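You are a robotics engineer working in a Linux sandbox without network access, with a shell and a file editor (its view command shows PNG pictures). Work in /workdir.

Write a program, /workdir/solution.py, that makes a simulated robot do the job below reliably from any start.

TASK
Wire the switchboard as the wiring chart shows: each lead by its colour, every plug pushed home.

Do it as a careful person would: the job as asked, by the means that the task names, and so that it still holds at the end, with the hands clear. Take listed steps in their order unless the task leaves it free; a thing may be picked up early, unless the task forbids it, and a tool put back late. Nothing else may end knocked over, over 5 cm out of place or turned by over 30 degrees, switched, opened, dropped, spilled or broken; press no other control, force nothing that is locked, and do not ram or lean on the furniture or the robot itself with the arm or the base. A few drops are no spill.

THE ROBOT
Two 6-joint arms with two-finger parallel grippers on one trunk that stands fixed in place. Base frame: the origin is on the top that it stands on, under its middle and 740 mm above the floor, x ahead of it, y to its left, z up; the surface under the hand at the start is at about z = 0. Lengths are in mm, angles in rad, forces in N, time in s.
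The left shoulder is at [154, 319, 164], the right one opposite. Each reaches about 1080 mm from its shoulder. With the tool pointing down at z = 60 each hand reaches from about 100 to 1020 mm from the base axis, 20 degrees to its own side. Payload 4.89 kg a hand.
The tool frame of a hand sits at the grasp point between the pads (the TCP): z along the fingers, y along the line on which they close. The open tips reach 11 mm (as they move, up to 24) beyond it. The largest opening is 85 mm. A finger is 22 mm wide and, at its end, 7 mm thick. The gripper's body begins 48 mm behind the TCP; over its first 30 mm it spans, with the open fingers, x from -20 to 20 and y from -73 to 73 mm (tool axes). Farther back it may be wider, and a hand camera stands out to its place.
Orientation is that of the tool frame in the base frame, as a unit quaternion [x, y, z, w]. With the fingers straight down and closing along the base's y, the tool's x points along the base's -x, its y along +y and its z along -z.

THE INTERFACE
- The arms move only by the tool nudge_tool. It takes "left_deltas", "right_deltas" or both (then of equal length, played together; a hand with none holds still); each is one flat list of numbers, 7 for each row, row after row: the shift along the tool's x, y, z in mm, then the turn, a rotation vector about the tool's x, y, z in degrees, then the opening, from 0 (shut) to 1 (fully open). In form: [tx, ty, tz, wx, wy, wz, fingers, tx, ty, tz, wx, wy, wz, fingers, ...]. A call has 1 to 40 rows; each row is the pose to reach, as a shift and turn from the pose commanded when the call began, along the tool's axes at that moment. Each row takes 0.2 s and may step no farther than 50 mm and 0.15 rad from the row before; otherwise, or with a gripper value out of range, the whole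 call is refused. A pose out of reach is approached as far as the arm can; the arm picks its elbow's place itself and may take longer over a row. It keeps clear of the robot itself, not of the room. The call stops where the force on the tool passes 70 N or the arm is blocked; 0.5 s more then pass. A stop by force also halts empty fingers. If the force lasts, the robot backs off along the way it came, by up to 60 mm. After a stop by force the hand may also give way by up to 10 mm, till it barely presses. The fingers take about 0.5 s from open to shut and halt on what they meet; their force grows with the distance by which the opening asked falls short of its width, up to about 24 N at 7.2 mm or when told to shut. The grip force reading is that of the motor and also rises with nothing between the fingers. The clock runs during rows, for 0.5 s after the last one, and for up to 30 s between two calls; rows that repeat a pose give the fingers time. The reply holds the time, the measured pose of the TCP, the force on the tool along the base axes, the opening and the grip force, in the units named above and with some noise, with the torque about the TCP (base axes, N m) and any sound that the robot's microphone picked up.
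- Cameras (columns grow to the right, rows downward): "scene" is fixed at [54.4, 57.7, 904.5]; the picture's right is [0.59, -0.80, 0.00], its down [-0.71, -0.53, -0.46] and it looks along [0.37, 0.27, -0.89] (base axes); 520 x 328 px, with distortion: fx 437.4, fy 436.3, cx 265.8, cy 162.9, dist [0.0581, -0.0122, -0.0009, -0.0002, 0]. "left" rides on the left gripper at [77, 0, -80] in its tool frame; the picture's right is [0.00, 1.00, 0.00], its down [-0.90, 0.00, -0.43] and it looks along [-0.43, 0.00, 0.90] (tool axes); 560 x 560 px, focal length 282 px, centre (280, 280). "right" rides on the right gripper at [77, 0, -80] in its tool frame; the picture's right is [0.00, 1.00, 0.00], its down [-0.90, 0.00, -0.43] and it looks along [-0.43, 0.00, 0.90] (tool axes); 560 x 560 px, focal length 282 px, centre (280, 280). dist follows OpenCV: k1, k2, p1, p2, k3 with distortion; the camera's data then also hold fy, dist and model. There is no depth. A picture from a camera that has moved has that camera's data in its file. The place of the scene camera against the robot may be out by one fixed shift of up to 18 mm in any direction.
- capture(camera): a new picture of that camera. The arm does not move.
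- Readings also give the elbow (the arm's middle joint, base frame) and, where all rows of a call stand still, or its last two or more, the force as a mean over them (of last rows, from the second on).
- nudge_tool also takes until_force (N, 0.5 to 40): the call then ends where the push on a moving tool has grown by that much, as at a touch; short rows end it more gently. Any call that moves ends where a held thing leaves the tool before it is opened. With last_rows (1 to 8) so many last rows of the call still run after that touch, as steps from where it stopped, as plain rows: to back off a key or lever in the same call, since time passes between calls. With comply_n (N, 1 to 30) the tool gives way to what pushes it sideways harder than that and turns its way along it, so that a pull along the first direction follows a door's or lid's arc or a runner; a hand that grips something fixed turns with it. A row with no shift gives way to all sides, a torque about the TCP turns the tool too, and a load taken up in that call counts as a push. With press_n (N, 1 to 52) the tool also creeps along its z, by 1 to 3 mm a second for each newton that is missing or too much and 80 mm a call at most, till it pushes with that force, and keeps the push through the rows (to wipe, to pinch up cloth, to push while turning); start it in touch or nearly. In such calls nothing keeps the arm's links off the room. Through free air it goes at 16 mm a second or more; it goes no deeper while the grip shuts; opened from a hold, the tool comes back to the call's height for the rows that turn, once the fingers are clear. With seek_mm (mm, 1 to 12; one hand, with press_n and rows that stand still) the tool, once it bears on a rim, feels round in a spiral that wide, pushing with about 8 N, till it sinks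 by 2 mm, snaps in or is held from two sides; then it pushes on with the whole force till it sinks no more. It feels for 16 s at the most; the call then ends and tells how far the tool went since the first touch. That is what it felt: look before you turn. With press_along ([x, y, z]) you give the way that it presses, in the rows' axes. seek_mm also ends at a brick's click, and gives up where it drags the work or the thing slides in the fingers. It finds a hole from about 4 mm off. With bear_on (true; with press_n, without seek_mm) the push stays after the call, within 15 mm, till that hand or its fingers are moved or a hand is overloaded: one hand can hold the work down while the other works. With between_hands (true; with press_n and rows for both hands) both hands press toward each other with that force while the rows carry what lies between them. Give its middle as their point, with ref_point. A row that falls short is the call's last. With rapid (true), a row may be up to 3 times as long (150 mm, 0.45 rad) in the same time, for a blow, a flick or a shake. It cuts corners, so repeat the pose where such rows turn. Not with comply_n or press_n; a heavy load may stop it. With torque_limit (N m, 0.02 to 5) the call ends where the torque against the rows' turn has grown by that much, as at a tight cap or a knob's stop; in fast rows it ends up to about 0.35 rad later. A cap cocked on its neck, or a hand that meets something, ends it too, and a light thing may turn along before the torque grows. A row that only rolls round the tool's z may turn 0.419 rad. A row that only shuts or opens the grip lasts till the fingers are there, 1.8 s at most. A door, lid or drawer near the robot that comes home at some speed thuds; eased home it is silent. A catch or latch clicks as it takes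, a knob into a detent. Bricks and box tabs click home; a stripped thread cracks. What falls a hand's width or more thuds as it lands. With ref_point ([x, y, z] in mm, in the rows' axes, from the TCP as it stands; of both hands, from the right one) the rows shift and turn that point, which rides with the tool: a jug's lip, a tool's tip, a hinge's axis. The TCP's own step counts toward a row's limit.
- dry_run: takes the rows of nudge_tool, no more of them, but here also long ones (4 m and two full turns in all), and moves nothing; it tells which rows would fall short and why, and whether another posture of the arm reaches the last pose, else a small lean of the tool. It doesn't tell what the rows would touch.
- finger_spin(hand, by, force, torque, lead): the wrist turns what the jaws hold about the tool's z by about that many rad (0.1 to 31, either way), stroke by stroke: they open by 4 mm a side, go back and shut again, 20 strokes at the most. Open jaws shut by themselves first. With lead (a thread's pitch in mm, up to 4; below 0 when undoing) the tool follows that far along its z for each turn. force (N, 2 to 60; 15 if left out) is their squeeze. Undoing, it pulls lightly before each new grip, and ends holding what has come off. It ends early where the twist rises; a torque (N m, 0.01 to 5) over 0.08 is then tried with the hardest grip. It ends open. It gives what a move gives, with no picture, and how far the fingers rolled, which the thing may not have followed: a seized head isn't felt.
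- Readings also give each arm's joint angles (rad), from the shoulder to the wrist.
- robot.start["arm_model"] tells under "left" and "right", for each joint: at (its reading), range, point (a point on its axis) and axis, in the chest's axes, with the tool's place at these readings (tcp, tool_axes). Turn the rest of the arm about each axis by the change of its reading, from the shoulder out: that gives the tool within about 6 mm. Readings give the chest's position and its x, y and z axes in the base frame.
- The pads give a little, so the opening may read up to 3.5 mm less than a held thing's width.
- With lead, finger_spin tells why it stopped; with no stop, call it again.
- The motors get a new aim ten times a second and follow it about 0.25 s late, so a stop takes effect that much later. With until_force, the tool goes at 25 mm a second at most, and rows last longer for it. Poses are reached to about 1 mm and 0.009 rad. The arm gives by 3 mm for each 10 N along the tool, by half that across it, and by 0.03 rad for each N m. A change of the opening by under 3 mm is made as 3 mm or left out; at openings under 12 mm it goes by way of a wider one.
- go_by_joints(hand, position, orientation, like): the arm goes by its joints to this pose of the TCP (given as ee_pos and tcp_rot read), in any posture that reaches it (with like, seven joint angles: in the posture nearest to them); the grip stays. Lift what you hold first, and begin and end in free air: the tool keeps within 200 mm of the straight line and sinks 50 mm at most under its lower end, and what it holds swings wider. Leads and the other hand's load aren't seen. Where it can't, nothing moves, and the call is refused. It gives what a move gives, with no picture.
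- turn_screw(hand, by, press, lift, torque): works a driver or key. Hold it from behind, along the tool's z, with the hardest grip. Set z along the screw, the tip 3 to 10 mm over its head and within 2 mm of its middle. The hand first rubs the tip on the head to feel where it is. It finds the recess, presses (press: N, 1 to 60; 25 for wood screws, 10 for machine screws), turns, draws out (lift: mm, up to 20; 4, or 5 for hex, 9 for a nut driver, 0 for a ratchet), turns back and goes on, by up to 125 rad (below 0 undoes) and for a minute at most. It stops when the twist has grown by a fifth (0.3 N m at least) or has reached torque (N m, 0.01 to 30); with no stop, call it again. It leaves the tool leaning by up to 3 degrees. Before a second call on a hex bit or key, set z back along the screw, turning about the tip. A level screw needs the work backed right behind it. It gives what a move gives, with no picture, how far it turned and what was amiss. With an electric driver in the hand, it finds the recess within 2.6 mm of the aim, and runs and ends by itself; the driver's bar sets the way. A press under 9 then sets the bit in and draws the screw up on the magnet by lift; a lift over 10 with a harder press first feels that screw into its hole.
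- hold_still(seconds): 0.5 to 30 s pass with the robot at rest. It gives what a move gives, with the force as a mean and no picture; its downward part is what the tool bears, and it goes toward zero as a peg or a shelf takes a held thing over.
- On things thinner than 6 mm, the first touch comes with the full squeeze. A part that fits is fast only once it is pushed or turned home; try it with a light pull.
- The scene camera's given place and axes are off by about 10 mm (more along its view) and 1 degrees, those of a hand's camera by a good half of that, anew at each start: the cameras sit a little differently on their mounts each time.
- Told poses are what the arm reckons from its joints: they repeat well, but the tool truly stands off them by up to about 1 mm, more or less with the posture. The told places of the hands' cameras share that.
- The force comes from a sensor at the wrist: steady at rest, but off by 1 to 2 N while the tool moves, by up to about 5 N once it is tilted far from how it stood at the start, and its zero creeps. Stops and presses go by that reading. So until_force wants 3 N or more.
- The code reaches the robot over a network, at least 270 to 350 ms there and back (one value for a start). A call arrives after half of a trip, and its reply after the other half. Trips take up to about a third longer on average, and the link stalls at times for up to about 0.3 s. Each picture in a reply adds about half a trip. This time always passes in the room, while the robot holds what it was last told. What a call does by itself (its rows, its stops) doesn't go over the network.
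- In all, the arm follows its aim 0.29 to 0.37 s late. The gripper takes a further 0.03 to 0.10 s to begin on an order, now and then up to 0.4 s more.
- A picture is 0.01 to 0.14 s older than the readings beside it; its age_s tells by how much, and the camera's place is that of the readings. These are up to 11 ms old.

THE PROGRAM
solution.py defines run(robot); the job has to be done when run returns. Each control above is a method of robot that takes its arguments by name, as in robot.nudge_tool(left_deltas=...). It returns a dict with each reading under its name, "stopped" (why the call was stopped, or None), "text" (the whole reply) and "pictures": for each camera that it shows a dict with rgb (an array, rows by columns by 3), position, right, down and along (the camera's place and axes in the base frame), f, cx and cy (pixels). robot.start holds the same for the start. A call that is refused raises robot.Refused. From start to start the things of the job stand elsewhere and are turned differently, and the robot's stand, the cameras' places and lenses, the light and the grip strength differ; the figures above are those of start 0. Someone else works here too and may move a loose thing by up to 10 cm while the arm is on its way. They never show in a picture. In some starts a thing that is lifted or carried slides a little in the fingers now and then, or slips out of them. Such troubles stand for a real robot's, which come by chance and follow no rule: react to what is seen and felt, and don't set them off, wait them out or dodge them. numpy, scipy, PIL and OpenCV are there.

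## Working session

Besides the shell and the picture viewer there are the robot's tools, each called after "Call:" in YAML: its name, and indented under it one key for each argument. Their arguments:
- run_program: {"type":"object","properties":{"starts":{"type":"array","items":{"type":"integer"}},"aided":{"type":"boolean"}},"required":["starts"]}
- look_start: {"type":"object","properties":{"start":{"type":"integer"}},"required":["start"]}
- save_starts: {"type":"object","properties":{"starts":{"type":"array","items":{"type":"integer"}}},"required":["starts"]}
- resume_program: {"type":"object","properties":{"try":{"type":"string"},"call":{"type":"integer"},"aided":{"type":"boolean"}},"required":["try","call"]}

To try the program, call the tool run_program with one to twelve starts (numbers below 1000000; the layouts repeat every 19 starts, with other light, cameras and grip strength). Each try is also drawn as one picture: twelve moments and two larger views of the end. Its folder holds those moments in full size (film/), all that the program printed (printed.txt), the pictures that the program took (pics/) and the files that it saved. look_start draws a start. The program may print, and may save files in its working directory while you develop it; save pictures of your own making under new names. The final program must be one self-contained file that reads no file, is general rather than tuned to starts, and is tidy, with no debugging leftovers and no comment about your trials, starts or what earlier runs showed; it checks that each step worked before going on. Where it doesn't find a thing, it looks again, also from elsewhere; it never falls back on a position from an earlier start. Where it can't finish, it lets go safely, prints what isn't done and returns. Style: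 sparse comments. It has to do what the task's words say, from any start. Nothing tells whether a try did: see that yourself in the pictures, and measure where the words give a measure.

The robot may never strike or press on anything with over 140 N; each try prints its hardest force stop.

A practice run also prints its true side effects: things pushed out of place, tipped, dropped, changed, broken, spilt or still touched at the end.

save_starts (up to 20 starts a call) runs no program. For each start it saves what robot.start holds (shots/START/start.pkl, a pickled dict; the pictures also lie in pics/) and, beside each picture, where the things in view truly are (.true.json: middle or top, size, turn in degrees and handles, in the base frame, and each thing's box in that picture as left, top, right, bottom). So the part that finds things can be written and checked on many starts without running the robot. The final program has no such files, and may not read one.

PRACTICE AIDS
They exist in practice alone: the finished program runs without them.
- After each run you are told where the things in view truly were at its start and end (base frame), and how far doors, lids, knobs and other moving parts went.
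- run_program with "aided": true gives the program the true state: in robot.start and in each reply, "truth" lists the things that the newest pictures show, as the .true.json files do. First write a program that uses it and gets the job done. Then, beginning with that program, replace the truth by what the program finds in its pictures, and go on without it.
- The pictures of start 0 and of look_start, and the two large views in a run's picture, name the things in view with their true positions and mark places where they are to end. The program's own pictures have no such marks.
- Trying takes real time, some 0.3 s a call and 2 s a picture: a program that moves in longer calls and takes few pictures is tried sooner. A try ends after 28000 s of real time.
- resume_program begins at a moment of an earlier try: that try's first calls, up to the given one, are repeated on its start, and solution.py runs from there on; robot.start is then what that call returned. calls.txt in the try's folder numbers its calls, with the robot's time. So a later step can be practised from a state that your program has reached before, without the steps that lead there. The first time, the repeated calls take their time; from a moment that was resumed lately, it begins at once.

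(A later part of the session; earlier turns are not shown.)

```bash
cd /workdir && wc -l dev/p*.py dev/hooks.py && cat dev/mk.sh
```

```text
   75 dev/p0_head.py
  356 dev/p1_vision.py
  131 dev/p2_arm.py
  605 dev/p3_job.py
   95 dev/hooks.py
 1262 total
#!/bin/bash
cd /workdir; cat dev/p0_head.py dev/p1_vision.py dev/p2_arm.py dev/p3_job.py ${1:+dev/hooks.py} > solution.py; python3 -m py_compile solution.py && wc -l solution.py
```

```bash
cd /workdir && cat dev/p0_head.py dev/p1_vision.py
```

```text
"""Wires the switchboard by its chart with the left hand. Lengths are in mm, angles in degrees."""
import itertools
from collections import Counter, namedtuple

import cv2
import numpy as np
from scipy import ndimage
from scipy.optimize import least_squares
from scipy.spatial.transform import Rotation

COLOURS = ("brown", "red", "yellow", "blue")
BARE, OTHER, HIDDEN = 4, 5, 6  # pixel classes beside the four colours
UP = np.array([0.0, 0.0, 1.0])

# Switchboard: its sockets along their row, from left to right, and heights over the table.
SOCKET_ROW = np.array([205.0, 155.0, 85.0, 35.0, -35.0, -85.0, -155.0, -205.0])
SOCKET_HEIGHT, MODULE_HEIGHT = 36.0, 66.0

# Plug, from the middle of its body toward the pin; the body, boot and start of the cord as (from, to, radius).
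BODY_HALF, BODY_RADIUS, PIN_TIP = 13.7, 6.2, 23.7
PLUG_PARTS = ((-13.7, 13.7, 6.4), (-21.3, -13.7, 3.5), (-30.0, -21.3, 2.3))

# Hand, in the tool frame.
FINGER_REACH, FINGER_HALF_WIDTH, FINGER_THICKNESS = 25.0, 11.0, 7.0
HAND_SECTIONS = ((-11, 11, 18, 24), (-11, 11, 24, 15), (-11, 11, 24, -15), (-19, 19, 45, -25), (-19, 19, 65, -70),
                 (-55, 97, 22, -85), (-37, 37, 42, -95))  # x from, x to, half width in y, z
ARM_RADIUS = 68.0

TRAVEL_HEIGHT, HANGING_HEIGHT = 95.0, 255.0
UNKNOWN_HEIGHT = 125.0  # allowed for whatever else stands on the table
CLUTTER_LIMIT = 30

Plug = namedtuple("Plug", "colour centre axis")
Grip = namedtuple("Grip", "back opening turn tilt roll")
Scene = namedtuple("Scene", "views seated proud loose")


class Trouble(Exception):
    """A step did not work out."""


def unit(v):
    return np.asarray(v, float) / np.linalg.norm(v)


def direction(heading):
    return np.array([np.cos(np.radians(heading)), np.sin(np.radians(heading)), 0.0])


def heading_of(v):
    return float(np.degrees(np.arctan2(v[1], v[0])))


def pitch_of(v):
    return float(np.degrees(np.arcsin(unit(v)[2])))


def orient(heading=0.0, tilt=0.0, roll=0.0):
    """Tool axes with the fingers down; tilt swings the wrist back, roll swings it to the right."""
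    turn = Rotation.from_euler("ZXY", [heading, roll, -tilt], degrees=True)
    return turn.as_matrix() @ np.diag([-1.0, 1.0, -1.0])


def turned(thing, axis, angle):
    return Rotation.from_rotvec(angle * axis, degrees=True).as_matrix() @ thing


def lattice(*axes):
    return np.stack(np.meshgrid(*axes, indexing="ij"), axis=-1).astype(float)


def disc(diameter):
    return cv2.getStructuringElement(cv2.MORPH_ELLIPSE, (diameter, diameter))


def classify(rgb, white):
    """Each pixel's class, by its hue and saturation against the colour of the bare table."""
    x = (cv2.GaussianBlur(rgb.astype(np.float32), (0, 0), 0.8) + 3) / white
    total = x.sum(axis=2)
    u, v = (x[..., 0] - x[..., 1]) / total, (x[..., 1] - x[..., 2]) / total
    brown = (u > 0.05) & (v > 0.018) & (v > 0.15 * u) & (v < 0.7 * u)
    brown |= (total < 0.8) & (u > 0.19) & (u < 0.37) & (v > 0) & (v < 0.7 * u)  # shadows are reddish
    red = (u > 0.19) & (v > -0.1 * u) & (v <= 0.15 * u)
    yellow = (v > 0.12) & (v > 0.9 * u)
    blue = (v < -0.11) & (u < 0.12)
    bare = (u > -0.04) & (u < 0.11) & (np.abs(v) < 0.045) & (total > 0.9)
    return np.select([brown, red, yellow, blue, bare], range(5), OTHER).astype(np.uint8)


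class View:
    """A hand camera's picture, with the told camera pose corrected by the mount's error."""

    def __init__(self, picture, mount):
        self.picture = picture
        self.rgb = picture["rgb"]
        self.f = picture["f"]
        self.centre = np.array([picture["cx"], picture["cy"]]) - 0.5
        self.told_axes = np.stack([picture[k] for k in ("right", "down", "along")], axis=1)
        self.labels = None
        self.set_mount(mount)

    def set_mount(self, mount):
        self.position = np.array(self.picture["position"]) + self.told_axes @ mount[3:]
        self.axes = self.told_axes @ Rotation.from_rotvec(mount[:3], degrees=True).as_matrix()

    def set_labels(self, white, p, R, width):
        """Classifies the pixels; those where the hand may be in the way count as hidden."""
        self.labels = classify(self.rgb, white)
        reach = FINGER_REACH if width < 40 else 14.0
        gap = width / 2 - 1.5
        corners = [[FINGER_HALF_WIDTH + 1, -gap, reach], [FINGER_HALF_WIDTH + 1, gap, reach], [-40.0, 0.0, reach]]
        left, right, far = self.project(p + np.array(corners) @ R.T)
        columns = np.arange(self.labels.shape[1])
        between = (columns > left[0] + 2) & (columns < right[0] - 2)
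        self.labels[int(min(left[1], right[1])):, ~between] = HIDDEN
        self.labels[int(far[1]):] = HIDDEN

    def project(self, points):
        q = (np.asarray(points) - self.position) @ self.axes
        return self.centre + self.f * q[..., :2] / np.maximum(q[..., 2:], 1e-3)

    def on_level(self, pixels, z):
        n = (np.asarray(pixels, float) - self.centre) / self.f
        rays = np.concatenate([n, np.ones_like(n[..., :1])], axis=-1) @ self.axes.T
        return self.position + rays * (z - self.position[2]) / np.minimum(rays[..., 2:], -1e-3)

    def scale(self, point):
        """Pixels per mm at a point."""
        return self.f / max((point - self.position) @ self.axes[:, 2], 30.0)

    def sample(self, image, points, outside):
        pixels = np.rint(self.project(points)).astype(int)
        inside = np.all((pixels >= 0) & (pixels < image.shape[1::-1]), axis=-1)
        values = np.full(inside.shape + image.shape[2:], outside, image.dtype)
        values[inside] = image[pixels[inside][:, 1], pixels[inside][:, 0]]
        return values

    def labels_at(self, points):
        return self.sample(self.labels, points, HIDDEN)


def dark_dots(view):
    """Middles of the small, dark, filled ellipses in a picture."""
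    grey = cv2.GaussianBlur(view.rgb.astype(np.float32).mean(axis=2), (0, 0), 0.6)
    dark = 1 - grey / (cv2.morphologyEx(grey, cv2.MORPH_CLOSE, disc(21)) + 1)
    count, labels, stats, _ = cv2.connectedComponentsWithStats((dark > 0.3).astype(np.uint8))
    dots = []
    for i in range(1, count):
        x, y, w, h, area = stats[i]
        if not 8 <= area <= 300 or min(x, y) < 3 or x + w > grey.shape[1] - 3 or y + h > grey.shape[0] - 3:
            continue
        box = np.s_[y - 3:y + h + 3, x - 3:x + w + 3]
        blob = (labels[box] == i).astype(np.uint8)
        spread = np.linalg.eigvalsh(np.cov(np.nonzero(blob)) + np.eye(2) / 12)
        if area < 0.9 * 4 * np.pi * np.sqrt(spread.prod()) or spread[1] > 9 * spread[0]:
            continue
        row, column = ndimage.center_of_mass(np.clip(dark[box] - 0.12, 0, None) * cv2.dilate(blob, np.ones((3, 3))))
        dots.append((x - 3 + column, y - 3 + row))
    return np.array(dots).reshape(-1, 2)


def find_row(points, leftward, shortest, longest):
    """Indices of eight points that are spaced like the sockets, from left to right, or None."""
    shares = SOCKET_ROW / np.ptp(SOCKET_ROW)
    best, row = 0.02, None
        span = np.linalg.norm(a - b)
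        if shortest < span < longest and (a - b) @ leftward > 0.7 * span:
            gaps = np.linalg.norm(((a + b) / 2 + np.outer(shares, a - b))[:, None] - points, axis=2)
            if gaps.min(axis=1).max() / span < best:
                best, row = gaps.min(axis=1).max() / span, gaps.argmin(axis=1)
    return row


def find_sockets(view):
    points = view.on_level(dark_dots(view), SOCKET_HEIGHT)
    row = find_row(points, direction(90), 0.85 * np.ptp(SOCKET_ROW), 1.15 * np.ptp(SOCKET_ROW))
    return None if row is None else points[row]


def calibrate(views, sockets):
    """Fits the camera's mount and the row of sockets, as seen in the first view, to the dots in all views."""
    def row(x):
        return np.r_[x[6:8], SOCKET_HEIGHT] + np.outer(SOCKET_ROW, direction(x[8]))

    def errors(x):
        out = [x[:3] * 0.2, x[3:6] * 0.02]
        for view, seen, pixels in matches:
            view.set_mount(x[:6])
            out.append((view.project(row(x)[seen]) - pixels).ravel())
        return np.concatenate(out)

    views[0].set_mount(np.zeros(6))
    matches = [(views[0], np.arange(8), views[0].project(sockets))]
    x = least_squares(errors, np.r_[np.zeros(6), sockets.mean(axis=0)[:2], heading_of(sockets[0] - sockets[-1])]).x
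    dots = [dark_dots(view) for view in views]
    for gate in (24.0, 10.0, 4.0, 2.0, 1.5):
        matches = []
        for view, found in zip(views, dots):
            view.set_mount(x[:6])
            gaps = np.linalg.norm(view.project(row(x))[:, None] - found, axis=2)
            seen = np.flatnonzero(gaps.min(axis=1, initial=99.0) < gate)
            if len(seen):
                matches.append((view, seen, found[gaps[seen].argmin(axis=1)]))
        x = least_squares(errors, x, loss="cauchy", f_scale=gate / 3).x
    if sum(len(seen) for _, seen, _ in matches) < 25 or len(matches) < 5:
        raise Trouble("the sockets were not seen well enough")
    return x[:6], row(x)


def table_white(views, sockets):
    """The colour of the table in front of the sockets, where it is not in shadow."""
    back = np.cross(UP, unit(sockets[0] - sockets[-1]))
    points = np.concatenate([(np.linspace(sockets[0], sockets[-1], 40) + d * back) * [1, 1, 0]
                             for d in range(30, 250, 10)])
    pixels = np.concatenate([view.sample(view.rgb, points, 0) for view in views]) + 3.0
    pixels = pixels[pixels.min(axis=1) > 20]
    return np.median(pixels[pixels.sum(axis=1) >= np.median(pixels.sum(axis=1))], axis=0)


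def read_chart(view):
    """The colour of the dot at each of the chart's eight terminals, from left to right, or None."""
    labels = np.where(view.labels == HIDDEN, BARE, view.labels)
    dots, colours = [], []
    for k, colour in enumerate(COLOURS):
        depth = cv2.GaussianBlur(cv2.distanceTransform((labels == k).astype(np.uint8), cv2.DIST_L2, 5), (0, 0), 1.0)
        peaks = (depth == cv2.dilate(depth, disc(19))) & (depth > 2.0) & (depth < 9.0)
        for y, x in np.argwhere(peaks)[np.argsort(-depth[peaks])[:30]]:
            dots.append((x, y))
            colours.append(colour)
    row = find_row(np.array(dots, float), view.axes[1, :2], 150.0, 500.0)
    wiring = [] if row is None else [colours[i] for i in row]
    return wiring if Counter(wiring) == Counter(COLOURS * 2) else None


def outline_distance(view, plug, pixels):
    """How far pixels lie outside the plug's outline, in pixels."""
    side = unit(np.cross(plug.axis, view.position - plug.centre))
    angles = np.arange(12) * np.pi / 6
    ring = np.outer(np.cos(angles), side) + np.outer(np.sin(angles), np.cross(side, plug.axis))
    distance = np.full(len(pixels), np.inf)
    for start, end, radius in PLUG_PARTS:
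        points = view.project(np.concatenate([plug.centre + s * plug.axis + radius * ring for s in (start, end)]))
        hull = points[cv2.convexHull(points.astype(np.float32), returnPoints=False).ravel()]
        edges = np.roll(hull, -1, axis=0) - hull
        normals = edges[:, ::-1] * [1, -1] / (np.linalg.norm(edges, axis=1, keepdims=True) + 1e-9)
        distance = np.minimum(distance, (pixels @ normals.T - (hull * normals).sum(axis=1)).max(axis=1))
    return distance


def evidence(view, plug, margin, rear_only=False):
    """The pixels in and around a plug's outline that tell something, and whether each has its colour."""
    k, scale = COLOURS.index(plug.colour), view.scale(plug.centre)
    middle = view.project(plug.centre)
    low = np.maximum(middle - scale * (28 + margin), 0).astype(int)
    high = np.minimum(middle + scale * (28 + margin), view.labels.shape[::-1]).astype(int)
    pixels = lattice(np.arange(low[0], high[0]), np.arange(low[1], high[1])).reshape(-1, 2)
    labels = view.labels[pixels[:, 1].astype(int), pixels[:, 0].astype(int)]
    tail = view.project(plug.centre + (PLUG_PARTS[-1][0] + 4) * plug.axis)
    keep = np.isin(labels, (k, BARE, OTHER)) & ((pixels - tail) @ (middle - tail) > 0)
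    if rear_only:
        keep &= (pixels - middle) @ (middle - tail) < 0
    keep[keep] = outline_distance(view, plug, pixels[keep]) < margin * scale
    return pixels[keep], labels[keep] == k


def likeness(plug, views):
    """How well the views show a plug at this pose: the overlap of its outline with its colour, 0 to 1."""
    both = either = 0.0
    for view in views:
        pixels, coloured = evidence(view, plug, 4.0)
        inside = outline_distance(view, plug, pixels) < 0
        both += (inside & coloured).sum() / view.scale(plug.centre) ** 2
        either += (inside | coloured).sum() / view.scale(plug.centre) ** 2
    return both / max(either, 200.0)


def fit_plug(plug, views, slack, side=None, margins=(5.0, 2.5), rear_only=False):
    """Shifts and turns a plug till its outline fits the views.

    slack tells how far it may be off: along its axis, sideways, upward, in heading and in pitch.
    """
    side = unit(np.cross(UP, plug.axis)) if side is None else side
    frame = np.array([plug.axis, side, np.cross(plug.axis, side)])

    def moved(x):
        return Plug(plug.colour, plug.centre + x[:3] @ frame, unit(np.r_[1.0, np.radians(x[3:])] @ frame))

    def errors(x):
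        out = [x / slack]
        for view, pixels, coloured in seen:
            softness = max(0.3 * margin * view.scale(plug.centre), 1.0)
            cover = 0.5 - 0.5 * np.tanh(outline_distance(view, moved(x), pixels) / softness)
            out.append((cover - coloured) * np.sqrt(softness) * 0.8)
        return np.concatenate(out)

    x = np.zeros(5)
    for margin in margins:
        seen = [(view, *evidence(view, moved(x), margin, rear_only)) for view in views]
        seen = [s for s in seen if len(s[1]) > 40]
        x = least_squares(errors, x, x_scale=[1, 1, 1, 4, 4], ftol=1e-3, max_nfev=12).x
    return moved(x)


def plug_template(heading):
    """A plug from above at 2 mm a cell: plus on its body and cord, minus beside and ahead of them."""
    cells = lattice(np.arange(-31.5, 30.5), np.arange(-31.5, 30.5)) + 1
    s, t = cells @ direction(heading)[:2], np.abs(cells @ direction(heading + 90)[:2])
    areas = ((1.0, (np.abs(s) < 13) & (t < 5)), (-0.5, (np.abs(s) < 13) & (t > 8.5) & (t < 12.5)),
             (-0.25, (s > 18) & (s < 26) & (t < 6)), (0.25, (s > -28) & (s < -16) & (t < 2)),
             (-0.15, (s > -28) & (s < -19) & (t > 5.5) & (t < 9.5)))
    return sum(weight * area / area.sum() for weight, area in areas).reshape(31, 2, 31, 2).sum(axis=(1, 3))


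def plug_guesses(view, cells, allowed, colour):
    """Places on the table's grid of 2 mm cells where one view shows something like a plug."""
    labels = view.labels_at(cells + BODY_RADIUS * UP)
    image = np.where(labels == COLOURS.index(colour), 1.0, 0.3 * (labels < BARE))
    headings = np.arange(0, 360, 15)
    scores = np.array([cv2.filter2D(image, -1, plug_template(h)) for h in headings])
    best = scores.max(axis=0) * allowed
    peaks = (best == cv2.dilate(best, disc(9))) & (best > 0.72)
    return [Plug(colour, cells[i, j] + BODY_RADIUS * UP, direction(headings[scores[:, i, j].argmax()]))
            for i, j in np.argwhere(peaks)[np.argsort(-best[peaks])[:4]]]


def find_plugs(views, cells, allowed, colour, seated):
    """The loose plugs of one colour that the views show, the likeliest first."""
    found, explained = [], list(seated)
    for view in views:
        for guess in plug_guesses(view, cells, allowed, colour):
            pixel = view.project(guess.centre)
            if any(outline_distance(view, plug, pixel[None])[0] < 0 for plug in explained):
                continue
            options = [Plug(colour, view.on_level(pixel, z), way * guess.axis)
                       for z in (6, 13, 21, 30, 40) for way in (1, -1)]
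            plug = max(options, key=lambda p: likeness(p, views) - 0.001 * p.centre[2])
            plug = fit_plug(plug, views, np.array([5, 5, 2, 15, 5]))
            plug = max(plug, plug._replace(axis=-plug.axis), key=lambda p: likeness(p, views))
            found.append((likeness(plug, views), plug))
            if found[-1][0] > 0.75:
                explained.append(plug)
    plugs = []
    for score, plug in sorted(found, key=lambda item: -item[0]):
        if score > 0.7 and all(np.linalg.norm(plug.centre - other.centre) > 11 for other in plugs + seated):
            plugs.append(plug)
    return plugs[:2 - len(seated)]


def plug_in_socket(views, colour, socket, inward):
    """The plug that sticks in a socket, or None, and how far it stands out from home."""
    home = Plug(colour, socket - BODY_HALF * inward, inward)
    options = [home._replace(centre=home.centre - out * inward) for out in (0, 4, 8)]
    plug = max(options, key=lambda p: likeness(p, views))
    if likeness(plug, views) < 0.4:
        return None, None
    plug = fit_plug(plug, views, np.array([4, 0.5, 0.02, 2, 0.05]), rear_only=True)
    return (plug, (home.centre - plug.centre) @ inward) if likeness(plug, views) > 0.6 else (None, None)


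def table_map(views, cells):
    """The cells of the open table top, on which at most leads lie."""
    bare = np.any([view.labels_at(cells) == BARE for view in views], axis=0).astype(np.uint8)
    bare = cv2.morphologyEx(cv2.morphologyEx(bare, cv2.MORPH_OPEN, disc(3)), cv2.MORPH_CLOSE, disc(17))
    parts, _ = ndimage.label(bare)
    return parts == np.argmax(np.bincount(parts.ravel())[1:]) + 1


def clutter_around(views, plug, radius=BODY_RADIUS):
    """Points near a plug, or a piece of cord, that the views show to be taken by something else of the leads."""
    points = lattice(np.arange(-36, 37, 2), np.arange(-36, 37, 2), np.arange(2, 51, 4)).reshape(-1, 3)
    points[:, :2] += plug.centre[:2]
    taken, free = np.zeros(len(points), int), np.zeros(len(points), bool)
    for view in views:
        labels = view.labels_at(points)
        own = labels == COLOURS.index(plug.colour)
        own[own] = (outline_distance(view, plug, view.project(points[own]))
                    < (radius - BODY_RADIUS + 2) * view.scale(plug.centre))
        taken += (labels < BARE) & ~own
        free |= labels == BARE
    return points[~free & (taken >= np.where(points[:, 2] < 3, 1, 2))]


def cord_pieces(views, cells, plug):
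    """Straight pieces of a plug's cord that lie on the table near it, pointing toward the plug."""
    labels = np.array([view.labels_at(cells + 2 * UP) for view in views])
    shown = (labels == COLOURS.index(plug.colour)).sum(axis=0)
    points = cells[shown >= np.clip((labels != HIDDEN).sum(axis=0), 1, 2)] + 2 * UP
    distances = np.linalg.norm(points - plug.centre, axis=1)
    pieces = []
    for point in points[np.argsort(distances)][(np.sort(distances) > 38) & (np.sort(distances) < 130)]:
        near = points[np.linalg.norm(points - point, axis=1) < 12]
        if len(near) < 10 or any(np.linalg.norm(piece.centre - point) < 10 for piece in pieces):
            continue
        spread, axes = np.linalg.eigh(np.cov(near.T))
        if spread[1] < 3.5 and spread[2] > 30:
            way = np.sign(axes[:, 2] @ (plug.centre - point))
            pieces.append(Plug(plug.colour, near.mean(axis=0), way * axes[:, 2]))
    return pieces


def touches_others(views, cells, colour):
    """Whether a lead crosses another one, or lies against it."""
    labels = np.array([view.labels_at(cells + 2 * UP) for view in views])
    own = (labels == COLOURS.index(colour)).sum(axis=0) > 1
    others = ((labels < BARE) & (labels != COLOURS.index(colour))).sum(axis=0) > 1
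    parts, _ = ndimage.label(ndimage.binary_dilation(own, iterations=2))
    return np.count_nonzero(others & (np.bincount(parts.ravel())[parts] > 150) & (parts > 0)) > 4


def cord_bend(view, plug):
    """How far to the left a hanging plug's cord swings, in pixels."""
    parts, _ = ndimage.label(view.labels == COLOURS.index(plug.colour), np.ones((3, 3)))
    column, row = np.rint(view.project(plug.centre - 19 * plug.axis)).astype(int)
    rows, columns = np.nonzero((parts == parts[row, column]) & (parts > 0))
    behind = columns[rows < row - 25]
    return float(np.median(behind) - column) if len(behind) > 100 else 0.0


def settled(plug):
    """A fitted plug with the small errors in height and pitch taken out that lying on the table rules out."""
    pitch = np.radians(pitch_of(plug.axis))
    if plug.centre[2] < 8.3 and abs(pitch) < 0.12:
        pitch /= 2.5
        height = BODY_RADIUS + BODY_HALF * abs(pitch)
    else:
        height = max(plug.centre[2], BODY_RADIUS)
    axis = direction(heading_of(plug.axis)) * np.cos(pitch) + UP * np.sin(pitch)
    return Plug(plug.colour, np.r_[plug.centre[:2], height], axis)
```

```bash
cd /workdir && cat dev/p2_arm.py dev/hooks.py
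```

```text
class Arm:
    """Moves one hand through poses given in the base frame."""

    def __init__(self, robot, side):
        self.robot, self.side = robot, side
        self.reading = robot.start
        self.model = robot.start["arm_model"][side]
        self.chest = np.array(robot.start["chest position"], float)
        self.opening = 85.0
        self.base = self.chest * UP + self.model["point"][0]
        self.wall = self.base[1] + 80 + ARM_RADIUS  # till the wall has been seen, keep close to the arm's base
        self.hub = self.p

    @property
    def p(self):
        return np.array(self.reading[self.side + "_ee_pos"], float)

    @property
    def R(self):
        return Rotation.from_quat(self.reading[self.side + "_tcp_rot"]).as_matrix()

    @property
    def force(self):
        return np.array(self.reading[self.side + "_contact_force"], float)

    @property
    def width(self):
        return self.reading[self.side + "_width"]

    def rows(self, poses):
        p0, R0 = self.p, self.R
        rows = [[*(R0.T @ (p - p0)), *Rotation.from_matrix(R0.T @ R).as_rotvec(degrees=True), self.opening / 85.0]
                for p, R in poses]
        return {self.side + "_deltas": [float(v) for row in rows for v in row]}

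    def nudge(self, poses, **options):
        self.reading = self.robot.nudge_tool(**self.rows(poses), **options)
        return self.reading

    def steps(self, path, step, turn=7.0, start=None):
        poses, (p0, R0) = [], start or (self.p, self.R)
        for p, R in path:
            w = Rotation.from_matrix(R0.T @ R).as_rotvec()
            n = int(np.ceil(max(np.linalg.norm(p - p0) / step, np.degrees(np.linalg.norm(w)) / turn, 1)))
            poses += [(p0 + (p - p0) * k / n, R0 @ Rotation.from_rotvec(w * k / n).as_matrix())
                      for k in range(1, n + 1)]
            p0, R0 = p, R
        return poses

    def follow(self, path, step=35.0):
        poses = self.steps(path, step)
        for k in range(0, len(poses), 40):
            reply = self.nudge(poses[k:k + 40])
            if reply["stopped"] or np.linalg.norm(self.p - poses[k:k + 40][-1][0]) > 8:
                raise Trouble(f"the hand did not get where it was sent ({reply['stopped']})")

    def go(self, p, R=None, step=35.0):
        self.follow([(np.asarray(p, float), self.R if R is None else R)], step)

    def settle(self, p, R, tolerance=0.6):
        for _ in range(3):
            if np.linalg.norm(self.p - p) < tolerance:
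                break
            self.go(p, R)

    def feel(self, p, R, force=3.5, step=1.5):
        """Goes toward a pose, slowly over the last 12 mm; tells whether something was touched on the way."""
        length = np.linalg.norm(p - self.p)
        near = (p + (self.p - p) * min(12 / max(length, 1), 1), R)
        poses = self.steps([near], max(4.0, length / 25)) + self.steps([(p, R)], step, start=near)
        return bool(self.nudge(poses, until_force=force)["stopped"])

    def press(self, along, force, **options):
        """Pushes along a direction; tells whether a snap was heard."""
        poses = [(self.p, self.R)] * (3 if options else 8)
        return "snap" in self.nudge(poses, press_n=force, press_along=(self.R.T @ along).tolist(), **options)["text"]

    def ease(self):
        """Takes back the push that a press has left on the arm."""
        self.nudge([(self.p + 0.25 * self.force * [1, 1, 0], self.R)])

    def set_fingers(self, opening):
        self.opening = opening
        self.nudge([(self.p, self.R)] * (1 if opening == 0 else 3))

    def posture(self, p, R, q):
        """The joint angles near q for a tool pose, and a point on each joint's axis."""
        m = self.model
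        for _ in range(40):
            turn, shift, points, axes = np.eye(3), self.chest, [], []
            turns = Rotation.from_rotvec(np.array(m["axis"]) * (q - m["at"])[:, None]).as_matrix()
            for point, axis, own in zip(np.array(m["point"]), m["axis"], turns):
                points.append(turn @ point + shift)
                axes.append(turn @ axis)
                turn, shift = turn @ own, shift + turn @ (point - own @ point)
            tcp, points, axes = turn @ m["tcp"] + shift, np.array(points), np.array(axes)
            twist = Rotation.from_matrix(R @ (turn @ np.array(m["tool_axes"]).T).T).as_rotvec()
            error = np.r_[p - tcp, 300 * twist]
            if np.linalg.norm(error) < 1.0:
                return q, points
            J = np.hstack([np.cross(axes, tcp - points), 300 * axes]).T * (np.ptp(m["range"], axis=1) > 0)
            dq = np.linalg.solve(J.T @ J + 25 * np.eye(len(q)), J.T @ error)
            q = q + dq / max(1.0, np.abs(dq).max() / 0.4)
        return None, None

    def can_follow(self, path):
        """Whether a path is in reach, with the elbow and the wrist off the wall on the left."""
        q = np.array(self.reading[self.side + "_joint angles"], float)
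        low, high = np.array(self.model["range"]).T
        limit = max(self.wall - ARM_RADIUS, self.posture(self.p, self.R, q)[1][3:5, 1].max() + 1)
        for p, R in self.steps(path, 50.0, 30.0):
            q, points = self.posture(p, R, q)
            if q is None or np.any((q < low - 1e-3) | (q > high + 1e-3)) or points[3:5, 1].max() > limit:
                return False
        return "every row is in reach" in self.robot.dry_run(**self.rows(self.steps(path, 200.0, 90.0)))["text"]

    def route(self, path):
        """A way into a path that starts at travelling height: straight, or by the middle of the work."""
        heights = (max(self.p[2], path[0][0][2]), max(path[0][0][2], TRAVEL_HEIGHT))
        for lead_in in [[]] + [[(np.r_[self.hub[:2], z], orient(h))] for z in heights for h in (0, 90, -90)]:
            if self.can_follow(lead_in + path):
                return lead_in + path
        return None

    def travel(self, p, R, step=35.0, then=()):
        path = self.route([(p, R), *then])
        if path is None:
            raise Trouble("the hand has no clear way")
        self.follow(path[:len(path) - len(then)], step)




# ---- development logging only ----
import re, pickle, traceback, time as _time
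_log=[]; _out=open('out.txt','w'); _truth=[None]
np.set_printoptions(suppress=True,precision=1,linewidth=200)
def _p(*a): print(*a,file=_out,flush=True)
def _s(x):
    if isinstance(x,Plug):
        if np.linalg.norm(x.centre)<90: return 'held(%.1f,%.1f,t%.0f)'%(x.centre[0],x.centre[2],tilt_of(x))
        return '%s(%.0f,%.0f,%.0f h%.0f p%.0f)'%(x.colour[:2],*x.centre,heading_of(x.axis),pitch_of(x.axis))
    if isinstance(x,Scene): return ''
    if isinstance(x,Grip): return 'G'+str(tuple(x))
    if isinstance(x,(list,tuple)): return '['+' '.join(_s(y) for y in x)+']'
    if isinstance(x,np.ndarray): return '' if x.ndim>1 else str(x)
    if isinstance(x,float): return '%.1f'%x
    return str(x)
_stack=[]
def _wrap(cls,name,extra=None):
    f=getattr(cls,name)
    def g(self,*a,**k):
        arm=getattr(self,'arm',self); _stack.append(name)
        if name in('wire','park','push_again','move_by_cord','lay_aside','insert','hang','recover','start_over'): _p(' '*len(_stack)+'>',name,_s(a),'t%.0f'%arm.reading['time'])
        try: r=f(self,*a,**k)
        except Exception as e:
            if not getattr(e,'_seen',0): e._seen=1; _p('!!',name,repr(e)[:200],arm.p,arm.width)
            raise
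        finally: _stack.pop()
        if extra: _p(' '*len(_stack)+' ',name,extra(self,a,k,r))
        return r
    setattr(cls,name,g)
def _true_held(self):
    if not _truth[0]: return ''
    arm=self.arm; best=None
    for t in _truth[0]:
        if t['name'].endswith(' plug'):
            p=np.radians(t['tilt']-90); a=direction(t['yaw']+90)*np.cos(p)+UP*np.sin(p); a=a*(1 if (arm.R.T@a)[0]<0 else -1); h=Plug('',arm.R.T@(np.array(t['centre'])-0.4*a-arm.p),arm.R.T@a)
            if best is None or np.linalg.norm(h.centre-[0,0,19])<np.linalg.norm(best.centre-[0,0,19]): best=h
    return 'TRUE '+_s(best) if best and np.linalg.norm(best.centre)<90 else 'TRUE none'
for _n in 'wire park push_again move_by_cord lay_aside insert hang recover pick advance leave_plug put_down'.split(): _wrap(Job,_n)
_wrap(Job,'read_scene',lambda s,a,k,r:'%d views in%s proud%s %s'%(len(r.views),''.join(map(str,sorted(r.seated))),sorted(r.proud),_s(r.loose)))
_wrap(Job,'plan_grip',lambda s,a,k,r:_s(a[0])+' '+_s(r))
_wrap(Job,'holds',lambda s,a,k,r:_s(a[0])+('' if r else ' !!NO')+' '+_true_held(s)+' w%.1f'%s.arm.width)
_wrap(Job,'rock',lambda s,a,k,r:'!! '+str(r))
_wrap(Job,'close_on',lambda s,a,k,r:'%s w%.1f F%s'%(s.arm.p-a[0],s.arm.width,s.arm.force))
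_wrap(Job,'hang_before',lambda s,a,k,r:'%s->%s%s'%(a[2],r,'' if a[2]==r else ' !! other socket'))
_wrap(Job,'start_over',lambda s,a,k,r:'!! done')
_cb=cord_bend
def cord_bend(*a):
    r=_cb(*a); _p('     bend',r); return r
_wrap(Job,'free_spot',lambda s,a,k,r:_s(r))
_wrap(Job,'map_table',lambda s,a,k,r:'wall %.0f mount %s sockets %s %s'%(s.arm.wall,s.mount,s.sockets[0],s.sockets[7]))
_wrap(Arm,'press',lambda s,a,k,r:'%s %s %s %s F%s'%(a[1],k or '','SNAP' if r else 'none',s.p,s.force))
_nudge=Arm.nudge; _stops=set()
def _n2(self,poses,**o):
    r=_nudge(self,poses,**o)
    for l in r['text'].split('\n'):
        if l.startswith('heard') and 'snap' not in l: _p('!! ',l,self.p,_stack[-1:])
    if r['stopped'] and not o: _p('!! stopped',r['stopped'][:90],self.p,_stack[-1:])
    elif r['stopped']:
        key=re.sub(r'[-0-9.]+','#',r['stopped'])
        if 'as much as was asked' not in r['stopped']: _p('!! stop text:',r['stopped'][:200],self.p,self.force,_stack[-1:],o)
        _stops.add(key)
    return r
Arm.nudge=_n2
_hang=Job.hang
def _h2(self,*a,**k):
    r=_hang(self,*a,**k)
    _p('     hanging',self.arm.p,'' if self.arm.p[2]>240 else '!! NO HANG')
    return r
Job.hang=_h2
_pis=plug_in_socket
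def plug_in_socket(views,*a):
    r=_pis(views,*a)
    if len(views)==1 or (r[1] or 0)>1.2: _p('    out',len(views),a[0],_s(r[1]))
    return r
class _Robot:
    def __init__(s,r): s.r=r; s.start=r.start; s.Refused=r.Refused; s.job=None
    def __getattr__(s,n): return getattr(s.r,n)
    def capture(s,**k):
        r=s.r.capture(**k); _truth[0]=r.get('truth'); a=s.job.arm; pic=dict(r['pictures']['left'])
        _log.append(dict(tag=_stack[-1] if _stack else 'look',pic=pic,truth=_truth[0],p=a.p,R=a.R,width=a.width,mount=s.job.mount.copy(),white=s.job.white,time=a.reading['time'],stack=list(_stack)))
        return r
for _n in 'survey find_board find_wiring'.split(): _wrap(Job,_n)
_init=Job.__init__
def _i2(self,robot): _init(self,robot); robot.job=self
Job.__init__=_i2
_run=run
def run(robot):
    r=_Robot(robot); t0=_time.process_time()
    try: _run(r)
    finally:
        _p('END cpu %.0f'%(_time.process_time()-t0),r.job.undone)
        for e in _log: e['pic']['rgb']=cv2.imencode('.png',e['pic']['rgb'])[1]
        pickle.dump(_log,open('log.pkl','wb'))
```

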